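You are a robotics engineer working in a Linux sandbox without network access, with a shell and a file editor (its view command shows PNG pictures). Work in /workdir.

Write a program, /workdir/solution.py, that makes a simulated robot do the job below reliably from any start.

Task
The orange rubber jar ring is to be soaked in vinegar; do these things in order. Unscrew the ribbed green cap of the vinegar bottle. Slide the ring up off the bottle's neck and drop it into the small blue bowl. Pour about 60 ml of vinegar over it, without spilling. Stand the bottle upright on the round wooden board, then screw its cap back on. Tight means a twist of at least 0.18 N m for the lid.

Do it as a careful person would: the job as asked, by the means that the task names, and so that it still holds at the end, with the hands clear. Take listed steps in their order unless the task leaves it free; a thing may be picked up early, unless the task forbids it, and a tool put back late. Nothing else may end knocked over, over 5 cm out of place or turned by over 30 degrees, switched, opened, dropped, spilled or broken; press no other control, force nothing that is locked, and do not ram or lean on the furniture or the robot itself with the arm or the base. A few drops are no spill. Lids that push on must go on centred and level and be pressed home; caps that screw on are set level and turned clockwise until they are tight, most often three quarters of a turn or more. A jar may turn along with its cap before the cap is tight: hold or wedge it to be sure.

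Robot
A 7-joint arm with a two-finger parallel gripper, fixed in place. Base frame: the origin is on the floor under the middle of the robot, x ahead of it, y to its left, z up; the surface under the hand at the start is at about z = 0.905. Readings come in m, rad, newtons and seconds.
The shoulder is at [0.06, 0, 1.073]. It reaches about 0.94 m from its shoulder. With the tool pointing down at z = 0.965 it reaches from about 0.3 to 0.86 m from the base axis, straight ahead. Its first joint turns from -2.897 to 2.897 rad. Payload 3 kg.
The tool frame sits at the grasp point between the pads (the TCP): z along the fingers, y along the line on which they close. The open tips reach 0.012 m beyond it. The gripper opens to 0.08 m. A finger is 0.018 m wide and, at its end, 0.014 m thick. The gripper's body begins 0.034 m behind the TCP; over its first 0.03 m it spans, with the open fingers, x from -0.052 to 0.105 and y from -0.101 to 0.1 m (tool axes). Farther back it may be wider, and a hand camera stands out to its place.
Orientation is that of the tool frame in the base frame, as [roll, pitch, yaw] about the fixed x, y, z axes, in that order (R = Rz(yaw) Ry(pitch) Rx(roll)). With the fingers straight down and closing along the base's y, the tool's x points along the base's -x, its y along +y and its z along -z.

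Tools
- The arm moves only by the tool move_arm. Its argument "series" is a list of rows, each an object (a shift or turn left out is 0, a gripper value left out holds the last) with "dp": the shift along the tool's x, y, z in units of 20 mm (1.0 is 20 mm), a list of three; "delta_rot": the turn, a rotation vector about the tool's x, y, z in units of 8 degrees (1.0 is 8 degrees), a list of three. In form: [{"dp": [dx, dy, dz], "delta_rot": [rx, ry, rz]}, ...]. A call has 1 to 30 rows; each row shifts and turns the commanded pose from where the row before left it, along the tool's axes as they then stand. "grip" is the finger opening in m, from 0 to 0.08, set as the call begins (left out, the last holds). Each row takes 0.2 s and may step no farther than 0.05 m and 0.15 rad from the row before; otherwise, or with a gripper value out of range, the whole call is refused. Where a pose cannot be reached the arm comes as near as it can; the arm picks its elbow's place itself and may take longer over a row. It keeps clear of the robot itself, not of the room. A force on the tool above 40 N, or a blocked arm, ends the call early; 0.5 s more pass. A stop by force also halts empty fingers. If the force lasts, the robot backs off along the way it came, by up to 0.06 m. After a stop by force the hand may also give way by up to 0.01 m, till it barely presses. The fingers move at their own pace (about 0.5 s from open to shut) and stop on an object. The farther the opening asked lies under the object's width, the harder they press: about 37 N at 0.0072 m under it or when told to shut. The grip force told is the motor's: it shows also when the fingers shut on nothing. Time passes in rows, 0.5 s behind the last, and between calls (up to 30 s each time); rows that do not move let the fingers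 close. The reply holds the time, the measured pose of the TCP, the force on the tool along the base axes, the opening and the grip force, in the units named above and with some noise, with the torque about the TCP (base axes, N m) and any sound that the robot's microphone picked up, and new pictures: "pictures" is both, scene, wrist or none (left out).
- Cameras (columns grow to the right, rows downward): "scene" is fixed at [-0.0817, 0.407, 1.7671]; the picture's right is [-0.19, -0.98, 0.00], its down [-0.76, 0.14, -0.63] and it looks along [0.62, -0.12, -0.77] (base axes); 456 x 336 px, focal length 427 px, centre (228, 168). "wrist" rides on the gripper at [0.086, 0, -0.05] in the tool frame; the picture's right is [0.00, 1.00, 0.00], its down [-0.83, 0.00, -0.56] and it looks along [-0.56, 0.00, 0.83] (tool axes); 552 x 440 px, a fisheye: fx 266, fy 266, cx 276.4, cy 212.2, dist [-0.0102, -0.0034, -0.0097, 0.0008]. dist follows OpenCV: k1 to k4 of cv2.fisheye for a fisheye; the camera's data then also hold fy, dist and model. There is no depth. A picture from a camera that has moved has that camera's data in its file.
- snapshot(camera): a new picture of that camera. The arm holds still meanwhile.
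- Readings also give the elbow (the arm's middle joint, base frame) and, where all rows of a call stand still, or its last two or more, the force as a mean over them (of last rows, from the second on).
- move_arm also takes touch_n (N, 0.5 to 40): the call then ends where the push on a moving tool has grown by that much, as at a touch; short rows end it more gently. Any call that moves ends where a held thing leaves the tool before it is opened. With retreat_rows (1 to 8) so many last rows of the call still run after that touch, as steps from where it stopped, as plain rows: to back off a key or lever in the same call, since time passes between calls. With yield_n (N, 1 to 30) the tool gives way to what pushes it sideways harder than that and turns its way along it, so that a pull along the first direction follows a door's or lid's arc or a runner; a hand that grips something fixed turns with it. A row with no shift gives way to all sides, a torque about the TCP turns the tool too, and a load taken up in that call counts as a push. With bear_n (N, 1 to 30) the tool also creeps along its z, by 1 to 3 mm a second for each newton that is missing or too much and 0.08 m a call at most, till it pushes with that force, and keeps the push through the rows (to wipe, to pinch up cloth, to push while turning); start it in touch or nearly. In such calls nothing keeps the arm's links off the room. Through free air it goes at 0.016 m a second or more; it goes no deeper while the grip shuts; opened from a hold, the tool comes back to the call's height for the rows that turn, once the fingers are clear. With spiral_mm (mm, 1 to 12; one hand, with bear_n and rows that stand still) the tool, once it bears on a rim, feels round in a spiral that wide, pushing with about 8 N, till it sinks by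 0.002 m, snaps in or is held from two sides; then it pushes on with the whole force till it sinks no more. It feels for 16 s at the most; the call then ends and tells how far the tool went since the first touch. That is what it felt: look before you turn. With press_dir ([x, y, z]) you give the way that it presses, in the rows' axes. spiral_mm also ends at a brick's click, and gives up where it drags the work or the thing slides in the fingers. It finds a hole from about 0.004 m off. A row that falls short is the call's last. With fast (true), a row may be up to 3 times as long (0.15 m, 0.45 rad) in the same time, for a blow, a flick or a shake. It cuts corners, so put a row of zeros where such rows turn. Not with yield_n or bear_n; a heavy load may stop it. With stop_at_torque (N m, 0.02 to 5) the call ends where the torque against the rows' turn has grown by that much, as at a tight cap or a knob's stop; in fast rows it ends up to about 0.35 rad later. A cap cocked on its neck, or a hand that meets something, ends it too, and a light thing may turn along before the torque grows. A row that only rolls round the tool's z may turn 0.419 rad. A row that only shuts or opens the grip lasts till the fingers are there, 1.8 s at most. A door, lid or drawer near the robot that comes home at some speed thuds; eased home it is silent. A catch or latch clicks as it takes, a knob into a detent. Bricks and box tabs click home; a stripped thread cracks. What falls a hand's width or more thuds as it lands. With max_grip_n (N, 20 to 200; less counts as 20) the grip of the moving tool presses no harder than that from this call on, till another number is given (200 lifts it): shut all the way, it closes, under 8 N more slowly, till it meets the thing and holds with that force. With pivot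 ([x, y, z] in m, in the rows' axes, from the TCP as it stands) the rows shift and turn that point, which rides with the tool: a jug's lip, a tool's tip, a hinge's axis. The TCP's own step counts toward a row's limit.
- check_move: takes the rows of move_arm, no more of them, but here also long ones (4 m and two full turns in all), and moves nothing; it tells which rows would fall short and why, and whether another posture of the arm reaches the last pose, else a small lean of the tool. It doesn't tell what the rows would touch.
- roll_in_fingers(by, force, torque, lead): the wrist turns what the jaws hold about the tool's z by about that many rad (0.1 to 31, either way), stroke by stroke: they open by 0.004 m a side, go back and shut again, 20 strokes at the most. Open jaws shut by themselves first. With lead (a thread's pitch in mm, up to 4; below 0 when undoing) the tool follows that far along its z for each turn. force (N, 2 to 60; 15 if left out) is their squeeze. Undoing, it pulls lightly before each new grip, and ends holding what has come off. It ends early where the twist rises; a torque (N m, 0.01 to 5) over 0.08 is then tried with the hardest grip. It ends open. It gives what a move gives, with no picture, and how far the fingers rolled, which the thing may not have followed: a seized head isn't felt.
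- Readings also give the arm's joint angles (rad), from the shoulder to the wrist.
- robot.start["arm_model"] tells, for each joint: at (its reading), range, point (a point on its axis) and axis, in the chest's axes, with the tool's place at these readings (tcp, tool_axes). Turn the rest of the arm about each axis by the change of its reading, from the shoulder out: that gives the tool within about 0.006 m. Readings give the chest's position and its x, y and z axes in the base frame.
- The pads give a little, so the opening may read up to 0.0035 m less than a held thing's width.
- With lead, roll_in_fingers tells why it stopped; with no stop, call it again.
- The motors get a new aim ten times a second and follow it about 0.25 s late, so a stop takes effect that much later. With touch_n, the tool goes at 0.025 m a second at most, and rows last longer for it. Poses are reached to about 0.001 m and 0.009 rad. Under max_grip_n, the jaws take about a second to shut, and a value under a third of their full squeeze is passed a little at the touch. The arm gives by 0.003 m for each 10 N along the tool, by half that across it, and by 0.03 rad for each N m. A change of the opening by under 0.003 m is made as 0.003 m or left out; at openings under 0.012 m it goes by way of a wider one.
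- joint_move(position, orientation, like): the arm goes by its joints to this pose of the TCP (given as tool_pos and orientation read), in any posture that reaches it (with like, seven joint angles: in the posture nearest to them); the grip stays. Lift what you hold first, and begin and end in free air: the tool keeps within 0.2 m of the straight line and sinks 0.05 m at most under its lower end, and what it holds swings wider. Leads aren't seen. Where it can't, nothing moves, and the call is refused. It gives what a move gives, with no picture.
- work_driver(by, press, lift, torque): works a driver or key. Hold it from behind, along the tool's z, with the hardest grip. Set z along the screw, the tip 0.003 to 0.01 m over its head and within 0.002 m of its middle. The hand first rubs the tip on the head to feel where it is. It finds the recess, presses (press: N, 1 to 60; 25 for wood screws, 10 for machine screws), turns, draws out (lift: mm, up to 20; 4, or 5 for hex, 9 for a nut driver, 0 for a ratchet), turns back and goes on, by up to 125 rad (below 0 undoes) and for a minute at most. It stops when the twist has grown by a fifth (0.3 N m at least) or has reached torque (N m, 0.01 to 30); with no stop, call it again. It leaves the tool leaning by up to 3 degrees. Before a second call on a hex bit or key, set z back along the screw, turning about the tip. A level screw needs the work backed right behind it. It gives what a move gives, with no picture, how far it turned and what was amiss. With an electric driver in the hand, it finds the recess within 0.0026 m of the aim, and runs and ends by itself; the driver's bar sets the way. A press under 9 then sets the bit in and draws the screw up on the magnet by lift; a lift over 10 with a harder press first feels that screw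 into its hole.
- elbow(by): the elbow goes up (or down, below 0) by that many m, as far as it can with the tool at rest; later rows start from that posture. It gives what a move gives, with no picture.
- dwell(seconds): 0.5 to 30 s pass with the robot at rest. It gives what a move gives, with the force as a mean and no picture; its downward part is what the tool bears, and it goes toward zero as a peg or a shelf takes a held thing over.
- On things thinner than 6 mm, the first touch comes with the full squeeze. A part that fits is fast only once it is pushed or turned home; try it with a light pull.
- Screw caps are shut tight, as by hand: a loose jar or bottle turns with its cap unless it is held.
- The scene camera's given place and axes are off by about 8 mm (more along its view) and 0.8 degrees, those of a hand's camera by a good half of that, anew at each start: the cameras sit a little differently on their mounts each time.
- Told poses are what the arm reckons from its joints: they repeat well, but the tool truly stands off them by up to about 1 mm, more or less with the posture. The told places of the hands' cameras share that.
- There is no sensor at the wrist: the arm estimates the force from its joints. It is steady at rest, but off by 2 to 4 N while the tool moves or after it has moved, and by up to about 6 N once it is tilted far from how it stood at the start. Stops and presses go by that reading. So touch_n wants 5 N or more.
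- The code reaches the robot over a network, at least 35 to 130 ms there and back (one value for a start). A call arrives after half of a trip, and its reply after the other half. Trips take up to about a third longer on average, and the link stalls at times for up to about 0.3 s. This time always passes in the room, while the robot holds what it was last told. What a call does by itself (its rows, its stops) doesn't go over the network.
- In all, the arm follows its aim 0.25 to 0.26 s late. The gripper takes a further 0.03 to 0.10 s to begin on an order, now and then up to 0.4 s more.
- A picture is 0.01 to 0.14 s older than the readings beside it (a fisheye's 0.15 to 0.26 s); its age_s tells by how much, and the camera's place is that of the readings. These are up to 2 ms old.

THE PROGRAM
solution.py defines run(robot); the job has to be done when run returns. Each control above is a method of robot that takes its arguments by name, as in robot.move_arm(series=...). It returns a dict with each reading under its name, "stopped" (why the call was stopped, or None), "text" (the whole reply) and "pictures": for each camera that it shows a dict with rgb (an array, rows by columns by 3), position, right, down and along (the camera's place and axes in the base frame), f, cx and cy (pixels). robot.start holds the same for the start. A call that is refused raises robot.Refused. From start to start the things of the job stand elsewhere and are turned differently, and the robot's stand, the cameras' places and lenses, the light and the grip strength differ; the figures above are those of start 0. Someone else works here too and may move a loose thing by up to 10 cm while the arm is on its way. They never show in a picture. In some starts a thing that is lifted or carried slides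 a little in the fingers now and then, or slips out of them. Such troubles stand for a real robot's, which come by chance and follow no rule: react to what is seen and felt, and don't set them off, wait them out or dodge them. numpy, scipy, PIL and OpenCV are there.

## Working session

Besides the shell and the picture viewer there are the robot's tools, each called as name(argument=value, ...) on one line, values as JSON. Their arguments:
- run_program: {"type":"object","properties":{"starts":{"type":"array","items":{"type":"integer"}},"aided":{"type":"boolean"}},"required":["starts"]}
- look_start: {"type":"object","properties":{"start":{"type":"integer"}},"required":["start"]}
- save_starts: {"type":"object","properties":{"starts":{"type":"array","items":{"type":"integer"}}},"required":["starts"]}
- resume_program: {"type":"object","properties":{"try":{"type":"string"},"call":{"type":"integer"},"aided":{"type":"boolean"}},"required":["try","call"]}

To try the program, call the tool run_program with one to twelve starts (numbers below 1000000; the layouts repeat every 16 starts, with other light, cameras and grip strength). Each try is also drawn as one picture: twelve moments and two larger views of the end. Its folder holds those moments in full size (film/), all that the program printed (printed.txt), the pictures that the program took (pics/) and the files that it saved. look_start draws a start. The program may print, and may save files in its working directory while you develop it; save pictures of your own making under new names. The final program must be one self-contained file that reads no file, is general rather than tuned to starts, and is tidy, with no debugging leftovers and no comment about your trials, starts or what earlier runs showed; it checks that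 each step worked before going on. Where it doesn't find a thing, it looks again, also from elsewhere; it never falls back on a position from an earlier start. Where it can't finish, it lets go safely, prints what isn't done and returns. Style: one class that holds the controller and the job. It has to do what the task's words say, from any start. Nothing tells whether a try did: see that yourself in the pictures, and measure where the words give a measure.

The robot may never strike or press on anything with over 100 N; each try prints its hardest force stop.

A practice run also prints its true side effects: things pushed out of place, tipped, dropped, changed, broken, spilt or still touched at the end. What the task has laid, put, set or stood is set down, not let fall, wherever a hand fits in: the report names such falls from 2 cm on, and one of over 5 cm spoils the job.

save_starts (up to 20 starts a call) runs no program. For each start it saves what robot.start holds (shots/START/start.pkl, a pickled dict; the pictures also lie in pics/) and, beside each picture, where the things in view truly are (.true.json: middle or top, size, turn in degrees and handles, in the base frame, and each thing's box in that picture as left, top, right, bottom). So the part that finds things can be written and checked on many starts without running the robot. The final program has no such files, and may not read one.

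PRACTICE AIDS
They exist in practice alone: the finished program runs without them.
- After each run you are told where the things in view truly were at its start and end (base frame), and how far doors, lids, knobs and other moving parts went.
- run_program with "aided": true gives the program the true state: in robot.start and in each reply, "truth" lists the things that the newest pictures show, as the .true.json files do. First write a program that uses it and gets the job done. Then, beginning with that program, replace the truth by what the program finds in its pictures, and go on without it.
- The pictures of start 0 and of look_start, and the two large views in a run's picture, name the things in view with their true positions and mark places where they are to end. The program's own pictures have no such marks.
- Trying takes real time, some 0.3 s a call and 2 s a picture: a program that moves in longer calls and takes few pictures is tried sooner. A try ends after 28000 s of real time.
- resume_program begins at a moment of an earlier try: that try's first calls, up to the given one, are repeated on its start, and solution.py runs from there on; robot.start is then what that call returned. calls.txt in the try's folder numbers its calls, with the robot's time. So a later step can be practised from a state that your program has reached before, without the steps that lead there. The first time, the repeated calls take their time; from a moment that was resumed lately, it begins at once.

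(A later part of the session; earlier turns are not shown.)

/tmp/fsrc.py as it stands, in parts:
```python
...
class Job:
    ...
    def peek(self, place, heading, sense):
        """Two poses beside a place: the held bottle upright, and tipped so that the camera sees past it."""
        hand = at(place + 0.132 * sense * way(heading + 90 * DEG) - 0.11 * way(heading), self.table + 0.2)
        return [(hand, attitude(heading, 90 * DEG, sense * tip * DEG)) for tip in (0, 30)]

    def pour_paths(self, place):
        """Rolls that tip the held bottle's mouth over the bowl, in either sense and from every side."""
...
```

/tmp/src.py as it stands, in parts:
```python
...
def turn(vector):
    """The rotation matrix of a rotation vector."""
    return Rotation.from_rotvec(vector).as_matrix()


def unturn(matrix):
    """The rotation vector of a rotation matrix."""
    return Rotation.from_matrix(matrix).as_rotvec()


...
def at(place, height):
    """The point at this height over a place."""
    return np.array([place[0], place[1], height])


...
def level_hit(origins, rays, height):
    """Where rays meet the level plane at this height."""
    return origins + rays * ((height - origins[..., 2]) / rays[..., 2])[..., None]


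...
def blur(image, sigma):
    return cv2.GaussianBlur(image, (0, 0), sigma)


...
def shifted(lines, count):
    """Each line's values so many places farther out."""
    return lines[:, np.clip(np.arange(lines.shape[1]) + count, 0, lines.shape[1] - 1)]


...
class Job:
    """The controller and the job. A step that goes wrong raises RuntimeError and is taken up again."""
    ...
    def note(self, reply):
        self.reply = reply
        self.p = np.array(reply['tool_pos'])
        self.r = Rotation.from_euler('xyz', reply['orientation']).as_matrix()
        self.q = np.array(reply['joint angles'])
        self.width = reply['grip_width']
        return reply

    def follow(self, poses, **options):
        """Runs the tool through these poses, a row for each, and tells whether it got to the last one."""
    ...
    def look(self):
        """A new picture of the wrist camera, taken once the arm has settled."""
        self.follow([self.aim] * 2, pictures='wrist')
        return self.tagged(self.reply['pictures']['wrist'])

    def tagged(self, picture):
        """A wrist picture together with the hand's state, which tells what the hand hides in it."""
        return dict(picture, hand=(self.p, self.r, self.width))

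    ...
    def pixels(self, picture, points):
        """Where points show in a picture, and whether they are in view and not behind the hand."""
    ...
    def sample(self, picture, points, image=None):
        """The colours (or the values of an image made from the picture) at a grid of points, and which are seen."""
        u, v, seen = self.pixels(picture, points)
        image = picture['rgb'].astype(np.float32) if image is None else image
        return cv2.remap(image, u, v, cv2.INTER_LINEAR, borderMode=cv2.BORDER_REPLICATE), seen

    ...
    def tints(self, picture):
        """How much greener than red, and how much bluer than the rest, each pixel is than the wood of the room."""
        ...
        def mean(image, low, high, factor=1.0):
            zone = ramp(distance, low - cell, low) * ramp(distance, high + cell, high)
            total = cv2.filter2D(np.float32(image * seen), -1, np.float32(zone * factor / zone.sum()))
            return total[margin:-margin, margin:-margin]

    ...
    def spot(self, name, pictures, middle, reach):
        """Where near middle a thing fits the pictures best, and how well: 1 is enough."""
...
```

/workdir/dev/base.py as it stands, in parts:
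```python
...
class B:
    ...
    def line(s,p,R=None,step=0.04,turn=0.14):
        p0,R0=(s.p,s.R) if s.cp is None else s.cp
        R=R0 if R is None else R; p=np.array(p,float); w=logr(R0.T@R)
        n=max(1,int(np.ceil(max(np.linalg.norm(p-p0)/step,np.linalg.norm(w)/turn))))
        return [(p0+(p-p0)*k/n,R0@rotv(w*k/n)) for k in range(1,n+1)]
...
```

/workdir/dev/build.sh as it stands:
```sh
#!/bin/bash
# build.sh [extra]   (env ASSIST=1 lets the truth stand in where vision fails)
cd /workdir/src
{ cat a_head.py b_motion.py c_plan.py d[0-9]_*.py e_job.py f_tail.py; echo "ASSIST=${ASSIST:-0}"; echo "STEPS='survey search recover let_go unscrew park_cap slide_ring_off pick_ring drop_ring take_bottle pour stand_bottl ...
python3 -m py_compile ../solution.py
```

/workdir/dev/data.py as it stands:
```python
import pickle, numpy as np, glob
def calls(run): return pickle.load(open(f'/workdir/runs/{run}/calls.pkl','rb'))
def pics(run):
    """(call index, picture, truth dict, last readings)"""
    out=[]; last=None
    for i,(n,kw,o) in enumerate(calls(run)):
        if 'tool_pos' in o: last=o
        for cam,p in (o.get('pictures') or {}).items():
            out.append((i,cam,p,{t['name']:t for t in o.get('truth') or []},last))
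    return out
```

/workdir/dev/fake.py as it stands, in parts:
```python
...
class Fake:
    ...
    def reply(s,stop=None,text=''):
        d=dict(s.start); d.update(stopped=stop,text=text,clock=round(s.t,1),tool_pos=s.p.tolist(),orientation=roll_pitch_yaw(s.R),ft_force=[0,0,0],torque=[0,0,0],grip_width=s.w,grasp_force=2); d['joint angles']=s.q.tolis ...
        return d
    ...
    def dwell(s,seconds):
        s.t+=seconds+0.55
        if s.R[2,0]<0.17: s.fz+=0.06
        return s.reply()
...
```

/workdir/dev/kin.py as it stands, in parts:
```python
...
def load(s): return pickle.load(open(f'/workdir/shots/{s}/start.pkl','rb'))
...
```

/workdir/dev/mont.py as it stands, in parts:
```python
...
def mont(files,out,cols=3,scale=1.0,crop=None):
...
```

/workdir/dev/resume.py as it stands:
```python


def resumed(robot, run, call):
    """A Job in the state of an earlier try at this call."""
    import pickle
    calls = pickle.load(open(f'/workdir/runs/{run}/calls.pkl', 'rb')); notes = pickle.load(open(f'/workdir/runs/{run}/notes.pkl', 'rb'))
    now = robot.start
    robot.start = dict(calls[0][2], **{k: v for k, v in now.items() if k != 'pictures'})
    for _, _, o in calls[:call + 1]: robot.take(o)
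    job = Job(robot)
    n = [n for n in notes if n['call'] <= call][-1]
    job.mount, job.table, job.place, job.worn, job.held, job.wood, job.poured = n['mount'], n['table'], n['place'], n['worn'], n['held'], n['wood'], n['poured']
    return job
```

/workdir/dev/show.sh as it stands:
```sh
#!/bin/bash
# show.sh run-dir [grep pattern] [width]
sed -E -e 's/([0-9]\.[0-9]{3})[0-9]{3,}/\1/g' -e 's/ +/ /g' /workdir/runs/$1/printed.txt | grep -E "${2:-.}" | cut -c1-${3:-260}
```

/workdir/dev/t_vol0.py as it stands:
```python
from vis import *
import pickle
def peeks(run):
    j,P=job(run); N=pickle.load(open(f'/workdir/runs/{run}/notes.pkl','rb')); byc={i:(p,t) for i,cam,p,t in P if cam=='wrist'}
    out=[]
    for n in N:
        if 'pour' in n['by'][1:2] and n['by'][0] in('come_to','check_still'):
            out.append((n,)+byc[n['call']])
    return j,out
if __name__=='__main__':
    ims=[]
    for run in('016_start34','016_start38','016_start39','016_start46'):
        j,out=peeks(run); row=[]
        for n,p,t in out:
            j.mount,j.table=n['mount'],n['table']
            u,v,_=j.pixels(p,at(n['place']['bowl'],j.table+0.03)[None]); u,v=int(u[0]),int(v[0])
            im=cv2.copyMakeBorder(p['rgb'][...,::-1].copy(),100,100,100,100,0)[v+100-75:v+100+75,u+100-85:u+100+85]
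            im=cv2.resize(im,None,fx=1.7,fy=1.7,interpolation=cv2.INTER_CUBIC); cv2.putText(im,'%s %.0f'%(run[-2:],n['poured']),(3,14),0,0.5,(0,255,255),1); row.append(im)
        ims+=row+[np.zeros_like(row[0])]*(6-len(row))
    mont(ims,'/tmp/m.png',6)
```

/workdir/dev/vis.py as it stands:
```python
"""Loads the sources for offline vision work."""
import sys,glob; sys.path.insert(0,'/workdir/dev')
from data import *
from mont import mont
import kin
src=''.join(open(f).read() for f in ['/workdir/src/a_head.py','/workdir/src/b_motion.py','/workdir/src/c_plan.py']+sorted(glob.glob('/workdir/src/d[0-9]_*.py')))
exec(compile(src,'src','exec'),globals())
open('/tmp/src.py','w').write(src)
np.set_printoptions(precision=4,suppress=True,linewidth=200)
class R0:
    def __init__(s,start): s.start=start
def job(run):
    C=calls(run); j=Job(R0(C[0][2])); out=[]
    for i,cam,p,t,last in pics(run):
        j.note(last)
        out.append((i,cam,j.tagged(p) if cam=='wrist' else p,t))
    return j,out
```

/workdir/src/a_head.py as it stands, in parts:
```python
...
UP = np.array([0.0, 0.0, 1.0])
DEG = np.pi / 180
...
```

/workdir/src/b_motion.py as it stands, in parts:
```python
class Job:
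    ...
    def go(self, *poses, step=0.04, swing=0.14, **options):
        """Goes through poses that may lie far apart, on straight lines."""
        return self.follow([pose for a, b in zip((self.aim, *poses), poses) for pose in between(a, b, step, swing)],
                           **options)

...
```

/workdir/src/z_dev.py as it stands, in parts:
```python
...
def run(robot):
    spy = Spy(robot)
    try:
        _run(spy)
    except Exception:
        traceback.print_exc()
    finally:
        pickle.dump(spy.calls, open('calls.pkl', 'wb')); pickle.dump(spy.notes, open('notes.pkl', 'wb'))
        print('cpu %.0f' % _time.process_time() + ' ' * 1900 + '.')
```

View /tmp/m.png

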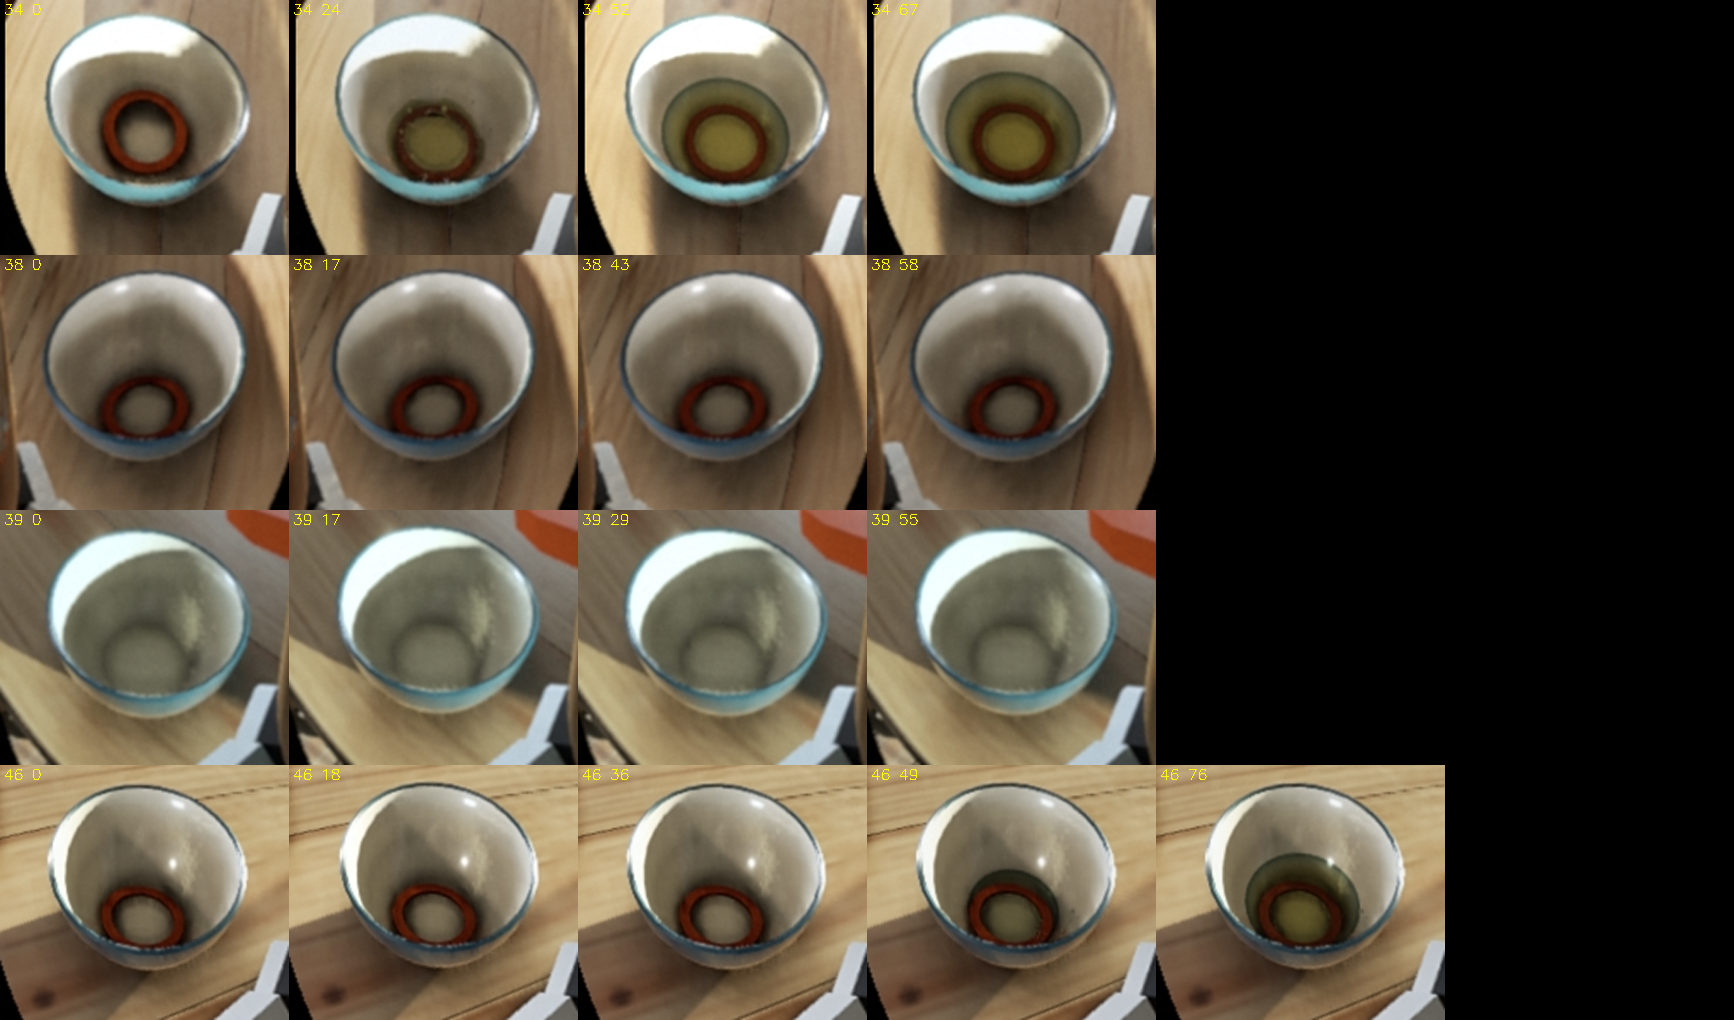

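```bash
cd /workdir; cat > dev/e14.py <<'EOF'


def run(robot):
    j = resumed(robot, RUN, CALL)
    paths = j.pour_paths(j.place['bowl'])
    index = int(np.argmin([np.linalg.norm(p[1][0] - j.p) + np.linalg.norm(unturn(p[1][1].T @ j.r)) for p in paths]))
    upright, peek, near, (hand, r), further, _ = paths[index]
    sense = np.sign(unturn(r.T @ further[1])[2])
    j.go(peek); j.look()
    for tip in TIPS:
        j.go(near, (hand, r), step=0.03)
        j.go((hand, r @ turn([0, 0, sense * (tip - 6 - 60) * DEG])))
        j.go((hand, r @ turn([0, 0, sense * (tip - 60) * DEG])))
        t0 = j.reply['clock']; rec = [(0, j.reply['ft_force'][2])]
        for k in range(12):
            o = j.note(robot.dwell(seconds=0.5)); rec.append((round(o['clock'] - t0, 1), o['mean force'][2]))
        print('tip', tip, 'measured %.2f' % np.degrees(np.arccos(j.r[2, 0])), 'ml', [(t, round((f - rec[-1][1]) / 0.00981)) for t, f in rec], flush=True)
        j.go((hand, r)); j.go(near, peek, step=0.03)
        j.poured = tip
        j.look()
        j.go((peek[0] + 0.07 * UP + 0.06 * peek[1][:, 2], peek[1]), step=0.03); j.look(); j.go(peek, step=0.03)
EOF
(cat dev/resume.py dev/e14.py; echo "RUN,CALL,TIPS='016_start38',107,[74,77,79,81,83,85,87,89,91]") > /tmp/x.py; dev/build.sh /tmp/x.py; grep -n "poured 17" runs/016_start38/printed.txt | cut -c1-80; dev/show.sh 016_start38 ' pour |poured' 60 | awk '{printf "%s %s %s %s %s; ", $2,$4,$5,$6,$7} /poured/{print ""}'
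```

```text
57:[131] 194.6s poured 17.139 | p [0.3741 0.5486 1.1037] F [1.8, -1.0, -9.0] w 0
149.9s pour [ 0.75 0.04; 175.2s 66.0 -975.758 1.837 0.0; 178.0s 68.0 -1074.747 -2.02 0.0; 180.9s 70.0 -1003.03 1.837 0.0; 183.8s 72.0 -998.99 -2.755 0.0; 186.7s 74.0 -921.212 3.03 0.0; 189.6s 75.0 -946.465 2.755 6.773; 194.6s 17.139 | p [0.3741; 
201.0s 75.0 -956.566 10.101 0.0; 206.1s 42.897 | p [0.3741; 
212.3s 75.0 -894.949 0.918 0.0; 215.1s 76.0 -955.556 -1.01 0.0; 218.0s 77.0 -932.323 5.051 0.0; 223.3s 58.225 | p [0.3742; 
```

resume_program(try="016_start38", call=107, aided=true)

```text
start 38: the program ran to its end; ended at 397 s after 191 calls; force stops 0; side effects: vinegar bottle is still touched; picture: runs/024_start38/film.png
truly, at the start (base frame, m): condiment bottle middle [0.491, 0.613, 1.021], turned 8.0 degrees; rubber jar seal middle [0.491, 0.613, 1.077], turned 8.0 degrees; small bowl middle [0.473, 0.408, 0.938], turned 11.0 degrees; round cheese board middle [0.77, 0.36, 0.912], turned -23.0 degrees
truly, at the end (base frame, m): condiment bottle middle [0.375, 0.549, 1.106], turned 35.0 degrees; small bowl middle [0.473, 0.408, 0.938], turned 11.0 degrees; round cheese board middle [0.77, 0.36, 0.912], turned -23.0 degrees
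), (6.4, -3), (7.5, -2), (8.5, -2), (9.6, -2), (10.7, -4), (11.7, 0), (12.8, 0)]
tip 87 measured 87.08 ml [(0, -63), (1.0, -38), (2.1, -28), (3.1, -19), (4.2, -11), (5.3, -7), (6.3, -1), (7.4, 0), (8.4, 2), (9.5, 3), (10.6, 4), (11.6, 2), (12.7, 0)]
tip 89 measured 89.20 ml [(0, -39), (1.1, -37), (2.1, -24), (3.2, -16), (4.3, -12), (5.3, -8), (6.4, -7), (7.4, -3), (8.5, -1), (9.5, -1), (10.6, 1), (11.7, 1), (12.7, 0)]
tip 91 measured 91.09 ml [(0, -42), (1.1, -30), (2.1, -22), (3.2, -15), (4.3, -14), (5.3, -8), (6.4, -4), (7.5, -1), (8.6, 0), (9.6, 1), (10.7, -3), (11.7, 1), (12.8, 0)]
cpu 2                                                                                                                                                                                                                                                                                                                                                                                                                                                                                                                                                                                                                                                                                                                                                                                                                                                                                                                                                                                                                                                                                                                                                                                                                                                                                                                                                                                                                                                                                                                                                                                                                                                                                                                                                                                                                                                                          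                                                                                                  .
```

```bash
cd /workdir; grep ^tip runs/024_start38/printed.txt | sed -E 's/\([0-9.]+, (-?[0-9]+)\)/\1/g'; cat > dev/t_vol1.py <<'EOF'
from vis import *
import pickle,sys
def looks(run):
    C=calls(run); N=pickle.load(open(f'/workdir/runs/{run}/notes.pkl','rb'))
    j=Job(R0(calls('016_start38')[0][2])); out=[]
    for n in N:
        o=C[n['call']][2]; j.note(o); out.append((n,j.tagged(o['pictures']['wrist'])))
    j.mount,j.table,j.wood=n['mount'],n['table'],n['wood']
    return j,out
if __name__=='__main__':
    j,out=looks(sys.argv[1]); ims=[]
    for n,p in out:
        u,v,_=j.pixels(p,at(n['place']['bowl'],j.table+0.03)[None]); u,v=int(u[0]),int(v[0])
        im=cv2.copyMakeBorder(p['rgb'][...,::-1].copy(),100,100,100,100,0)[v+100-75:v+100+75,u+100-85:u+100+85]
        im=cv2.resize(im,None,fx=1.7,fy=1.7,interpolation=cv2.INTER_CUBIC); cv2.putText(im,'%.0f'%(n['poured']),(3,14),0,0.5,(0,255,255),1); ims.append(im)
    mont(ims[1:],'/tmp/m.png',6)
EOF
cd dev; python3 t_vol1.py 024_start38
```

```text
tip 74 measured 73.90 ml [10, -4, -7, -5, -7, -6, -4, -2, -1, -2, -3, 0, 0]
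tip 77 measured 76.88 ml [-23, -7, -4, -4, -5, -4, -2, -2, -2, -3, -2, -2, 0]
tip 79 measured 78.88 ml [-15, -14, -18, -14, -14, -12, -10, -11, -7, -4, -2, -2, 0]
tip 81 measured 81.00 ml [-8, -16, -12, -9, -4, -4, -5, -6, -3, -1, 0, 1, 0]
tip 83 measured 83.24 ml [-60, -34, -27, -20, -14, -11, -11, -9, -10, -9, -5, -4, 0]
tip 85 measured 85.02 ml [-18, -21, -12, -9, -4, -2, -3, -2, -2, -2, -4, 0, 0]
tip 87 measured 87.08 ml [-63, -38, -28, -19, -11, -7, -1, 0, 2, 3, 4, 2, 0]
tip 89 measured 89.20 ml [-39, -37, -24, -16, -12, -8, -7, -3, -1, -1, 1, 1, 0]
tip 91 measured 91.09 ml [-42, -30, -22, -15, -14, -8, -4, -1, 0, 1, -3, 1, 0]
```

View /tmp/m.png

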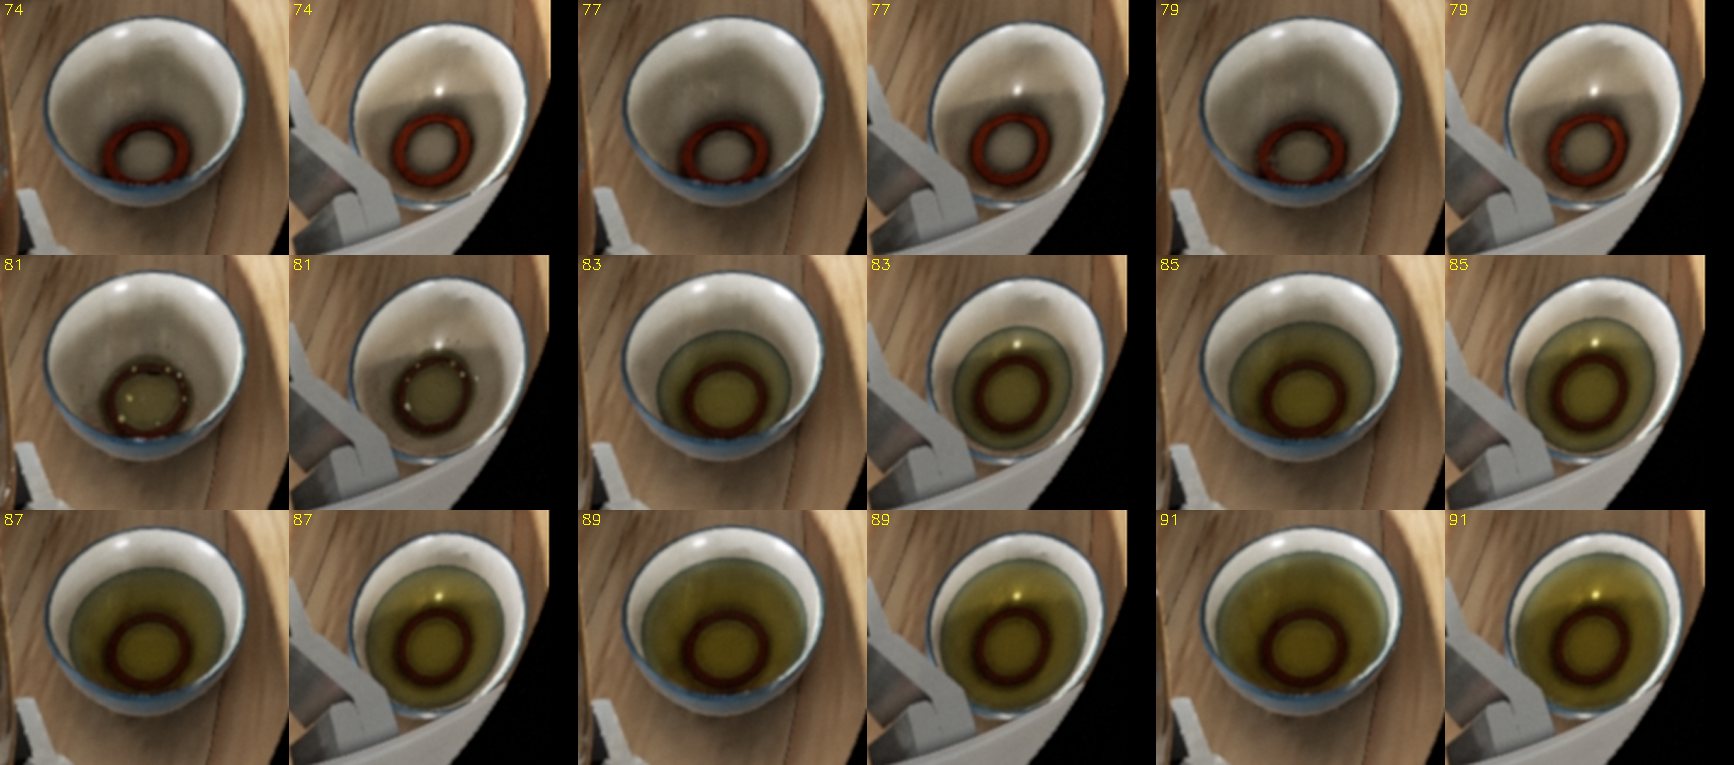

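```bash
cd /workdir/dev; cat > t_vol2.py <<'EOF'
from t_vol1 import *
j,out=looks('024_start38')
def circle_score(j,p,c,r,h,img):
    out=np.array([way(a) for a in np.linspace(0,2*np.pi,90,endpoint=False)])
    pts=at(c,j.table+h)+out[:,None]*(r+np.array([-0.0012,0.0012]))[:,None]
    v,seen=j.sample(p,pts,img)
    e=j.eye(p)[0]; hit=level_hit(np.broadcast_to(e,pts.shape),pts-e,j.table+BOWL_H)
    ok=(seen&(np.linalg.norm((hit-c)[...,:2],axis=-1)<0.061)).all(1)
    return np.tanh((v[:,1]-v[:,0])/0.15)[ok].sum(),ok.sum()
for k in range(7,len(out),2):
    pair=out[k:k+2]; cs=[j.spot('bowl',[p],n['place']['bowl'],0.015)[0] for n,p in pair]
    res=[]
    for use in ((0,),(1,),(0,1)):
        best=[]
        for r in np.arange(0.028,0.062,0.0004):
            for h in np.arange(max(0.006,(r-0.028)*1.0),min(0.062,0.022+(r-0.028)*1.6),0.0004):
                s=np.sum([circle_score(j,pair[i][1],cs[i],r,h,np.float32(j.tints(pair[i][1])[...,1]+0.7*j.tints(pair[i][1])[...,2])) for i in use],axis=0)
                best.append((s[0]/(s[1]+10),r,h))
        res.append(np.array(max(best))*[1,1000,1000])
    print(pair[0][0]['poured'],(cs[0]-cs[1])[:2]*1000,*np.round(res,2))
EOF
time python3 t_vol2.py
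```

```text
81 [-0.254   0.1979] [ 0.85 32.4  18.  ] [ 0.85 32.   18.  ] [ 0.9 32.4 18. ]
83 [-0.4305  0.0839] [ 0.84 30.4  15.6 ] [ 0.84 30.8  14.  ] [ 0.89 30.8  15.2 ]
85 [-0.5867  0.1142] [ 0.82 50.8  34.4 ] [ 0.82 31.6  14.8 ] [ 0.87 50.   35.2 ]
87 [-0.626   0.5072] [ 0.84 52.4  41.2 ] [ 0.78 33.2  11.6 ] [ 0.89 52.4  41.2 ]
89 [-0.8735  0.4633] [ 0.84 55.2  46.4 ] [ 0.77 54.4  47.6 ] [ 0.88 55.2  46.4 ]
91 [-0.6534  0.4205] [ 0.82 56.4  52.  ] [ 0.77 55.6  53.2 ] [ 0.87 56.8  51.2 ]
real	1m10.236s
user	1m10.371s
sys	0m0.056s
```

```bash
cd /workdir/dev; cat > t_vol2.py <<'EOF'
from t_vol1 import *
import t_vol0
OUT=np.array([way(a) for a in np.linspace(0,2*np.pi,72,endpoint=False)])
RS=np.arange(0.026,0.062,0.0004); HS=np.arange(0.005,0.06,0.0004)
def score_map(j,p,c):
    img=np.float32(j.tints(p)[...,2]); e=j.eye(p)[0]
    S=[];N=[]
    for h in HS:
        pts=at(c,j.table+h)+OUT[:,None]*RS[:,None]
        v,seen=j.sample(p,pts,img)
        hit=level_hit(np.broadcast_to(e,pts.shape),pts-e,j.table+BOWL_H)
        ok=seen&(np.linalg.norm((hit-c)[...,:2],axis=-1)<0.060)
        d=np.tanh((shifted(v,3)-shifted(v,-3))/0.25)
        S.append((d*ok).sum(0)); N.append(ok.sum(0))
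    return np.array(S),np.array(N)
def best(S,N,rmin):
    s=S/(N+10)*(RS>rmin); i,k=np.unravel_index(s.argmax(),s.shape); return np.array([s[i,k],RS[k]*1000,HS[i]*1000]).round(2)
if __name__=='__main__':
    j,out=looks('024_start38'); ims=[]
    for k in range(7,len(out),2):
        pair=out[k:k+2]; cs=[j.spot('bowl',[p],n['place']['bowl'],0.015)[0] for n,p in pair]
        M=[score_map(j,p,c) for (n,p),c in zip(pair,cs)]; both=np.sum(M,0); rmin=0.03 if k==7 else 0.038
        print(pair[0][0]['poured'],best(*M[0],rmin),best(*M[1],rmin),best(*both,rmin))
        ims.append(cv2.applyColorMap(np.uint8(np.clip(both[0]/(both[1]+10),0,1)*255)[::-1],cv2.COLORMAP_JET))
    for run in('016_start34','016_start46'):
        j,out=t_vol0.peeks(run)
        for n,p,t in out[-3:]:
            j.mount,j.table,j.wood=n['mount'],n['table'],n['wood']; c=j.spot('bowl',[p],n['place']['bowl'],0.015)[0]
            M=score_map(j,p,c); print(run,round(n['poured']),best(*M,0.033)); ims.append(cv2.applyColorMap(np.uint8(np.clip(M[0]/(M[1]+10),0,1)*255)[::-1],cv2.COLORMAP_JET))
    mont(ims,'/tmp/m.png',6,2.5)
EOF
time python3 t_vol2.py
```

```text
81 [ 0.69 33.2  16.6 ] [ 0.73 32.4  17.8 ] [ 0.76 33.2  16.6 ]
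83 [ 0.73 47.2  29.  ] [ 0.68 46.8  29.  ] [ 0.78 46.8  29.  ]
85 [ 0.73 50.8  34.6 ] [ 0.67 50.4  34.2 ] [ 0.78 50.8  34.2 ]
87 [ 0.76 53.2  40.6 ] [ 0.68 52.8  40.6 ] [ 0.8 52.8 41. ]
89 [ 0.75 55.6  46.6 ] [ 0.66 56.   45.  ] [ 0.79 55.6  46.2 ]
91 [ 0.72 57.2  51.4 ] [ 0.68 56.8  51.8 ] [ 0.78 57.2  51.  ]
016_start34 24 [ 0.67 33.2  19.  ]
016_start34 52 [ 0.76 44.8  27.8 ]
016_start34 67 [ 0.75 47.6  30.2 ]
016_start46 36 [ 0.6 34.4  6.6]
016_start46 49 [ 0.81 34.8  12.6 ]
016_start46 76 [ 0.8 41.2 22.6]
real	0m2.870s
user	0m2.736s
sys	0m0.208s
```

View /tmp/m.png

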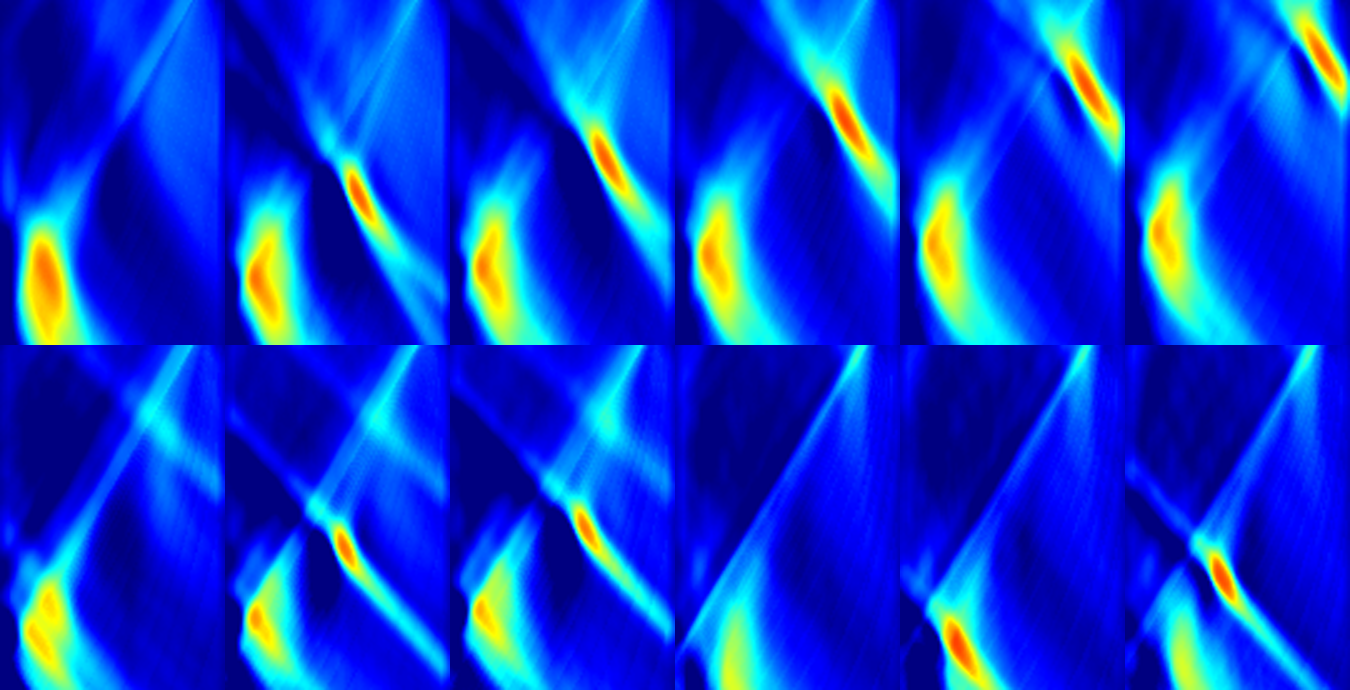

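```bash
cd /workdir/dev; cat > t_vol3.py <<'EOF'
from vis import *
import pickle
ims=[]
for run in('016_start34','016_start38','016_start46'):
    j,P=job(run); N=pickle.load(open(f'/workdir/runs/{run}/notes.pkl','rb')); byc={i:(p,t) for i,cam,p,t in P if cam=='wrist'}
    sel=[n for n in N if n['by'][0]=='take_bottle'][-1:]+[n for n in N if n['by'][:2]==['check_still','pour']][-1:]+[n for n in N if n['by'][:2]==['check_still','stand_bottle']][-1:]
    ims+=[byc[n['call']][0]['rgb'][...,::-1].copy() for n in sel]
mont(ims,'/tmp/m.png',3)
EOF
python3 t_vol3.py
```

```text
(no output)
```

View /tmp/m.png

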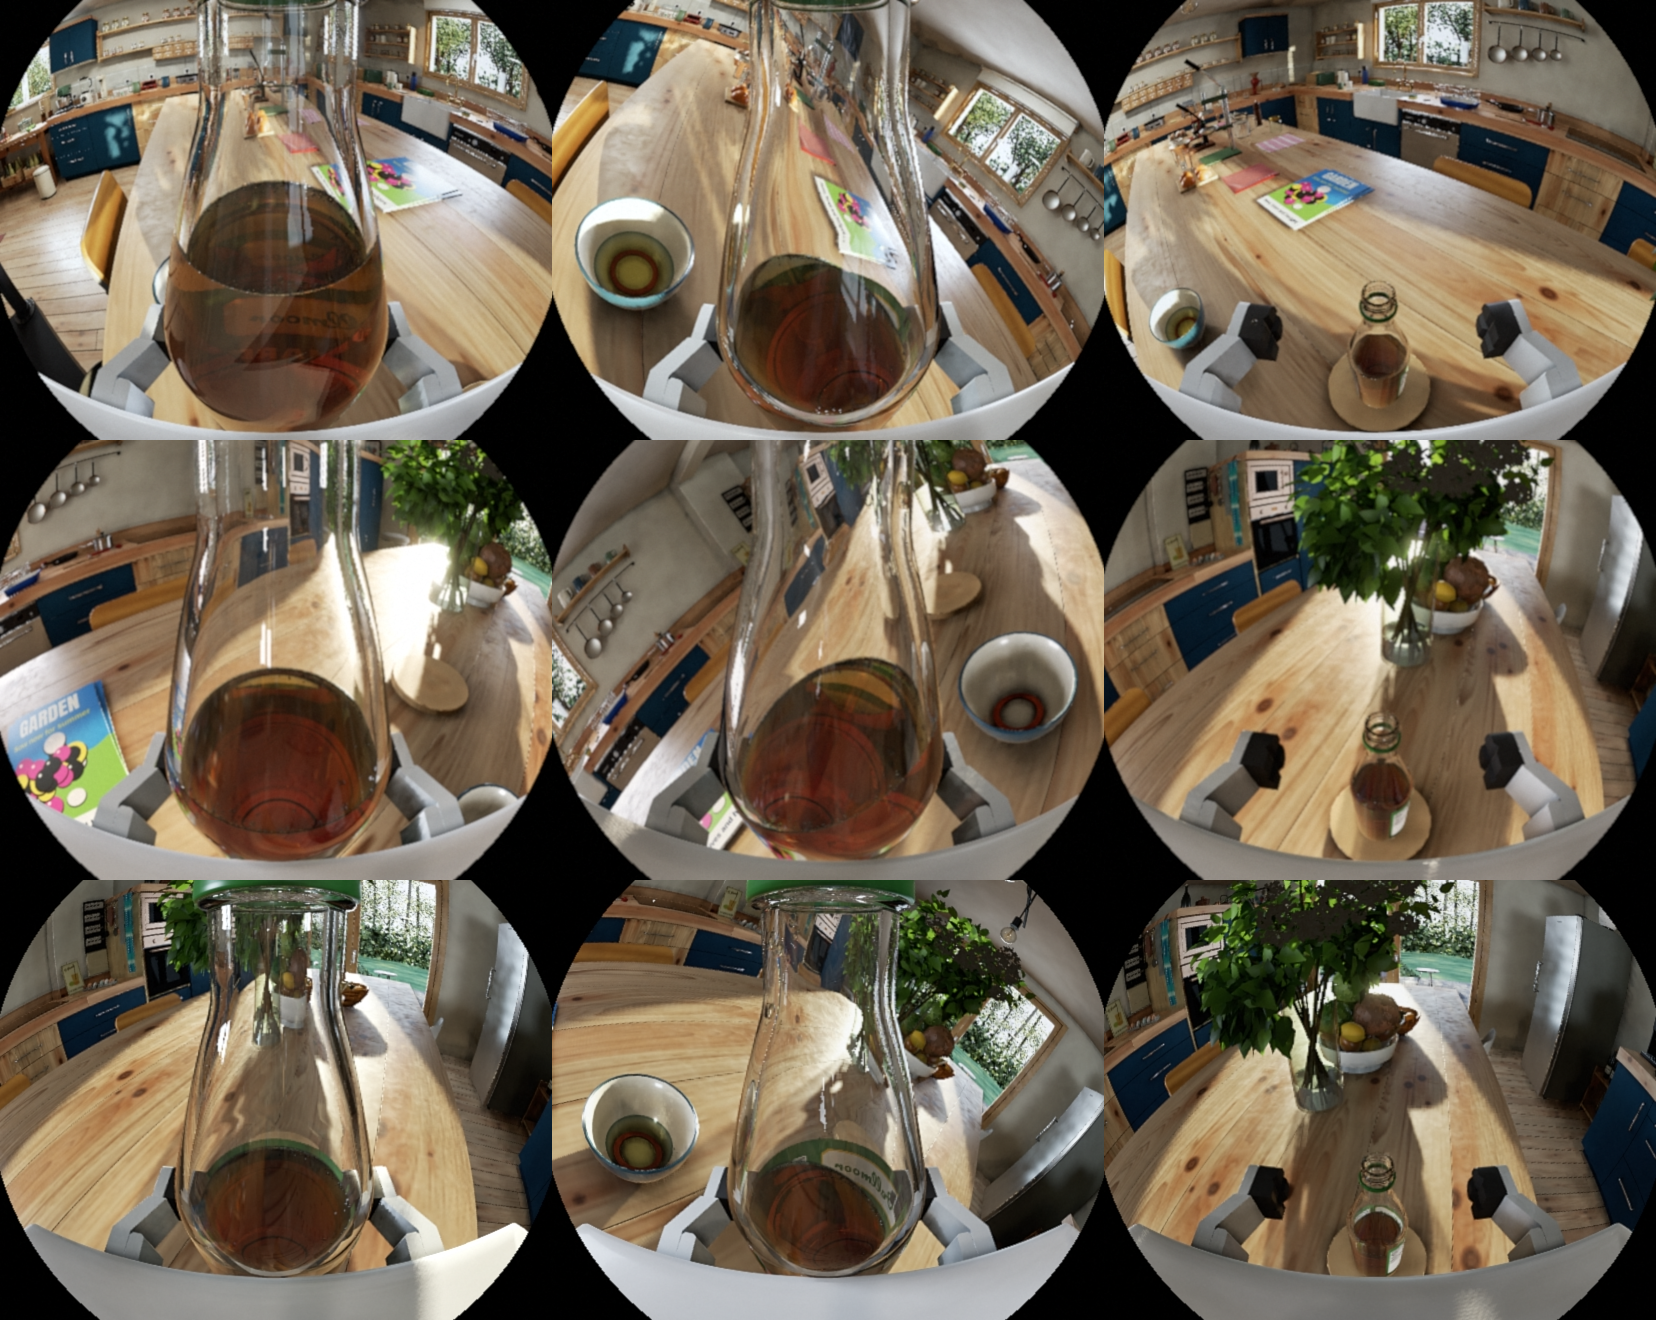

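```bash
cd /workdir; python3 - <<'EOF'
s=open('dev/e14.py').read()
s=s.replace("    j.go(peek); j.look()\n","    j.go(upright); j.look(); j.go(peek)\n")
s=s.replace("j.look(); j.go(peek, step=0.03)","j.look(); j.go(upright, step=0.03); j.follow([j.aim] * 8); j.look(); j.go(peek)")
open('dev/e14.py','w').write(s)
EOF
(cat dev/resume.py dev/e14.py; echo "RUN,CALL,TIPS='016_start38',107,[79,80,81,82,83,84,86,88]") > /tmp/x.py; dev/build.sh /tmp/x.py; sed -i "s/' ' \* 1900 + '.'/'\\\\n' * 1900/" src/z_dev.py; grep -n 1900 src/z_dev.py;  dev/build.sh /tmp/x.py
```

```text
95:        print('cpu %.0f' % _time.process_time() + '\n' * 1900)
```

resume_program(try="016_start38", call=107, aided=true)

```text
start 38: the program ran to its end; ended at 411 s after 195 calls; force stops 0; side effects: vinegar bottle is still touched; picture: runs/025_start38/film.png
truly, at the start (base frame, m): condiment bottle middle [0.491, 0.613, 1.021], turned 8.0 degrees; rubber jar seal middle [0.491, 0.613, 1.077], turned 8.0 degrees; small bowl middle [0.473, 0.408, 0.938], turned 11.0 degrees; round cheese board middle [0.77, 0.36, 0.912], turned -23.0 degrees
truly, at the end (base frame, m): condiment bottle middle [0.374, 0.549, 1.106], turned 36.0 degrees; small bowl middle [0.473, 0.408, 0.938], turned 11.0 degrees; round cheese board middle [0.77, 0.36, 0.912], turned -23.0 degrees
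2), (6.4, 4), (7.4, 5), (8.5, 2), (9.5, 2), (10.7, 3), (11.7, 3), (12.8, 0)]
tip 84 measured 84.10 ml [(0, -28), (1.1, -15), (2.1, -9), (3.2, -5), (4.2, -1), (5.3, -1), (6.4, 0), (7.4, 1), (8.5, 2), (9.6, 1), (10.6, -1), (11.7, -2), (12.7, 0)]
tip 86 measured 85.99 ml [(0, 22), (1.1, -25), (2.2, -21), (3.2, -15), (4.3, -13), (5.3, -10), (6.4, -8), (7.5, -7), (8.5, -6), (9.6, -2), (10.6, -2), (11.7, -1), (12.8, 0)]
tip 88 measured 88.11 ml [(0, -13), (1.0, -43), (2.1, -31), (3.1, -24), (4.2, -17), (5.3, -14), (6.3, -12), (7.4, -11), (8.5, -7), (9.5, -6), (10.6, -2), (11.6, 0), (12.7, 0)]
cpu 2
```

```bash
cd /workdir; grep ^tip runs/025_start38/printed.txt | sed -E 's/\([0-9.]+, (-?[0-9]+)\)/\1/g'; cd dev; cat > t_vol4.py <<'EOF'
from t_vol2 import *
j,out=looks('025_start38'); ims=[]; ups=[out[0]]+out[3::3]
for k in range(1,len(out),3):
    pair=out[k:k+2]; cs=[j.spot('bowl',[p],n['place']['bowl'],0.015)[0] for n,p in pair]
    M=[score_map(j,p,c) for (n,p),c in zip(pair,cs)]; both=np.sum(M,0); rmin=0.03 if k<8 else 0.036
    print(pair[0][0]['poured'],best(*M[0],rmin),best(*M[1],rmin),best(*both,rmin))
    n,p=pair[0]
    u,v,_=j.pixels(p,at(n['place']['bowl'],j.table+0.03)[None]); u,v=int(u[0]),int(v[0])
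    im=cv2.copyMakeBorder(p['rgb'][...,::-1].copy(),100,100,100,100,0)[v+100-75:v+100+75,u+100-85:u+100+85]
    im=cv2.resize(im,None,fx=1.7,fy=1.7,interpolation=cv2.INTER_CUBIC); cv2.putText(im,'%.0f'%(n['poured']),(3,14),0,0.5,(0,255,255),1); ims.append(im)
ims.append(ims[0]*0)
for n,p in ups:
    ims.append(p['rgb'][190:440,140:420,::-1].copy())
mont(ims,'/tmp/m.png',6)
EOF
python3 t_vol4.py
```

```text
tip 79 measured 78.88 ml [-14, -9, -10, -7, -3, -1, -1, -3, -2, 1, -2, -3, 0]
tip 80 measured 80.09 ml [-96, -20, -9, -4, -7, -6, -6, -2, -4, -1, -1, 1, 0]
tip 81 measured 81.12 ml [-6, 5, 6, 7, 7, 8, 8, 5, 7, 4, 3, 1, 0]
tip 82 measured 82.21 ml [-16, -8, -5, -4, -2, -1, -3, 0, -1, 0, 1, 2, 0]
tip 83 measured 82.90 ml [3, 1, 1, 0, 4, 2, 4, 5, 2, 2, 3, 3, 0]
tip 84 measured 84.10 ml [-28, -15, -9, -5, -1, -1, 0, 1, 2, 1, -1, -2, 0]
tip 86 measured 85.99 ml [22, -25, -21, -15, -13, -10, -8, -7, -6, -2, -2, -1, 0]
tip 88 measured 88.11 ml [-13, -43, -31, -24, -17, -14, -12, -11, -7, -6, -2, 0, 0]
79 [ 0.6 34.   5. ] [ 0.62 34.4   5.  ] [ 0.66 34.4   5.  ]
80 [ 0.44 33.6  12.6 ] [ 0.72 34.4   7.4 ] [ 0.59 34.   10.6 ]
81 [ 0.76 40.4  21.  ] [ 0.74 40.4  20.2 ] [ 0.82 40.4  21.  ]
82 [ 0.74 44.   26.2 ] [ 0.7 44.  25.4] [ 0.79 44.   25.8 ]
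83 [ 0.73 46.4  28.2 ] [ 0.68 46.   28.6 ] [ 0.78 46.4  28.2 ]
84 [ 0.73 49.6  31.4 ] [ 0.69 48.8  31.4 ] [ 0.78 49.2  31.4 ]
86 [ 0.75 52.   37.  ] [ 0.68 51.6  37.  ] [ 0.8 51.6 37.4]
88 [ 0.76 54.4  43.  ] [ 0.67 54.   43.4 ] [ 0.8 54.4 43. ]
```

View /tmp/m.png

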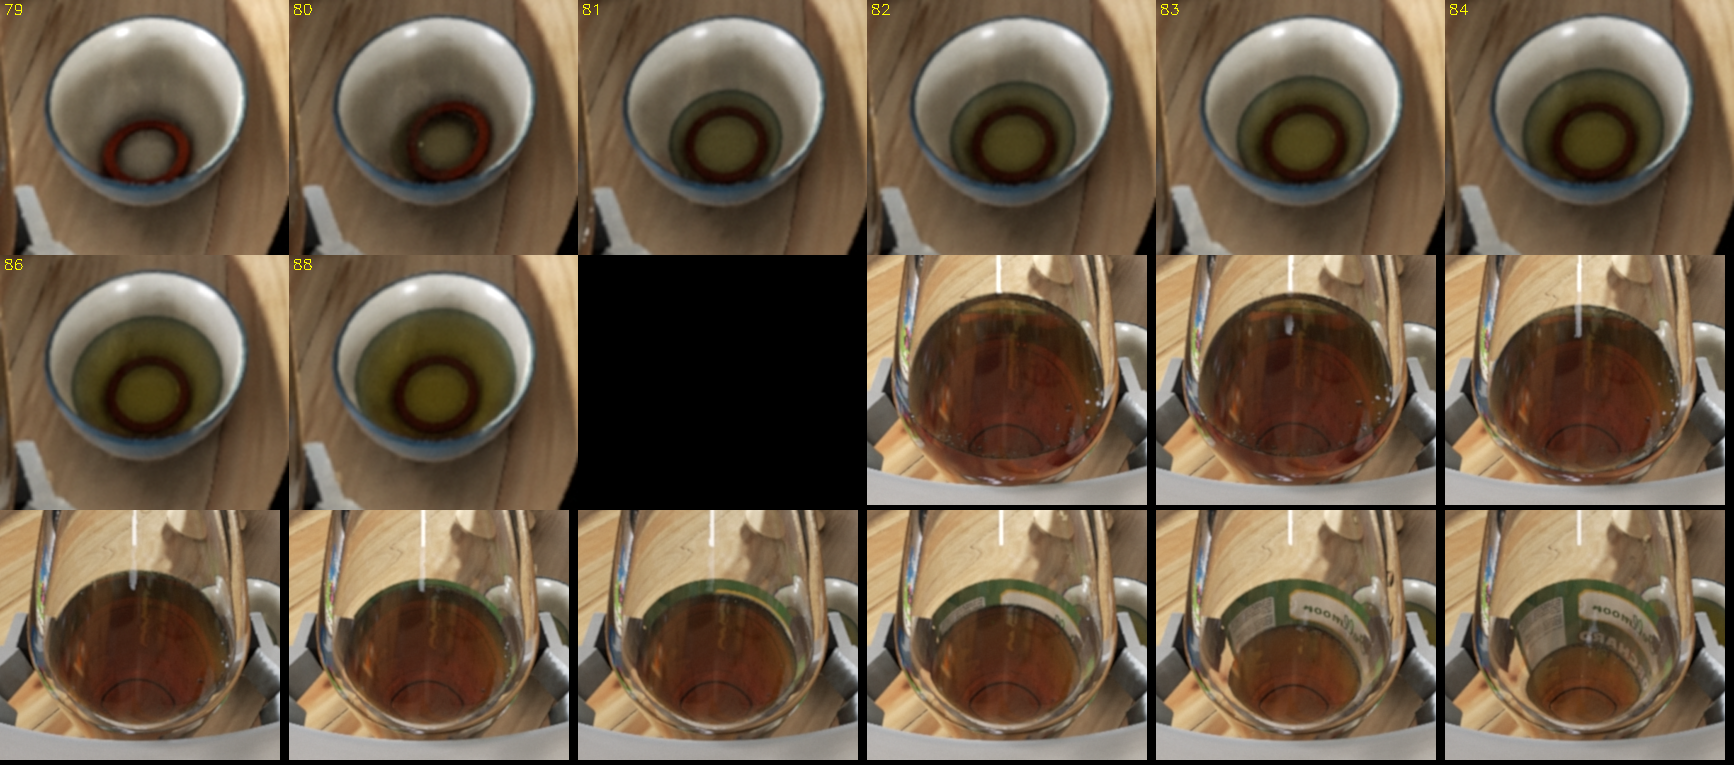

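```bash
cd /workdir/dev; cat > t_vol5.py <<'EOF'
from t_vol2 import *
j,out=looks('025_start38'); ups=[out[0]]+out[3::3]; C=calls('025_start38')
ims=[]
for n,p in ups:
    T={t['name']:t for t in C[n['call']][2]['truth']}; c=np.array(T['condiment bottle']['centre']); foot=c-UP*0.1165
    P,R,_=p['hand']; head=np.arctan2(R[1,2],R[0,2])
    o=np.array([way(head+a) for a in np.radians(np.linspace(-100,100,201))])
    hs=np.arange(0.14,0.02,-0.00025)
    pts=foot+UP*hs[:,None,None]+o[None]*0.0305
    v,_=j.sample(p,pts); ims.append(np.uint8(v[...,::-1]))
    t,_=j.sample(p,pts,j.tints(p)); prof=t[:,60:140].mean(1)
    red=np.gradient(blur(np.float32(prof[:,0:1]),2)[:,0]); lig=np.gradient(blur(np.float32(prof[:,2:3]),2)[:,0])
    print(n['poured'],(c-P)@R*1000,'light edge %.1f'%(hs[lig.argmin()]*1000),'red edge %.1f'%(hs[red.argmin()]*1000))
    for h in range(20,140,10): cv2.line(ims[-1],(0,int((140-h)*4)),(8,int((140-h)*4)),(0,255,255)); cv2.putText(ims[-1],str(h),(9,int((140-h)*4)+4),0,0.35,(0,255,255))
mont(ims,'/tmp/m.png',9)
EOF
python3 t_vol5.py
```

```text
0.0 [ 1.6977  0.0223 -1.3066] light edge 139.2 red edge 131.2
79 [ 0.9025 -0.2014 -1.2186] light edge 134.2 red edge 132.8
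80 [ 0.7966 -0.3159 -0.9358] light edge 135.0 red edge 131.0
81 [ 1.3     0.0091 -0.0999] light edge 128.5 red edge 126.2
82 [ 1.0001 -0.4701 -0.3447] light edge 124.2 red edge 120.2
83 [ 0.499  -0.1926 -0.118 ] light edge 124.2 red edge 119.0
84 [1.0005 0.0815 0.1112] light edge 107.5 red edge 106.2
86 [ 0.5032  0.1503 -0.5867] light edge 124.8 red edge 119.2
88 [ 0.4983 -0.4281 -0.8417] light edge 125.0 red edge 119.8
```

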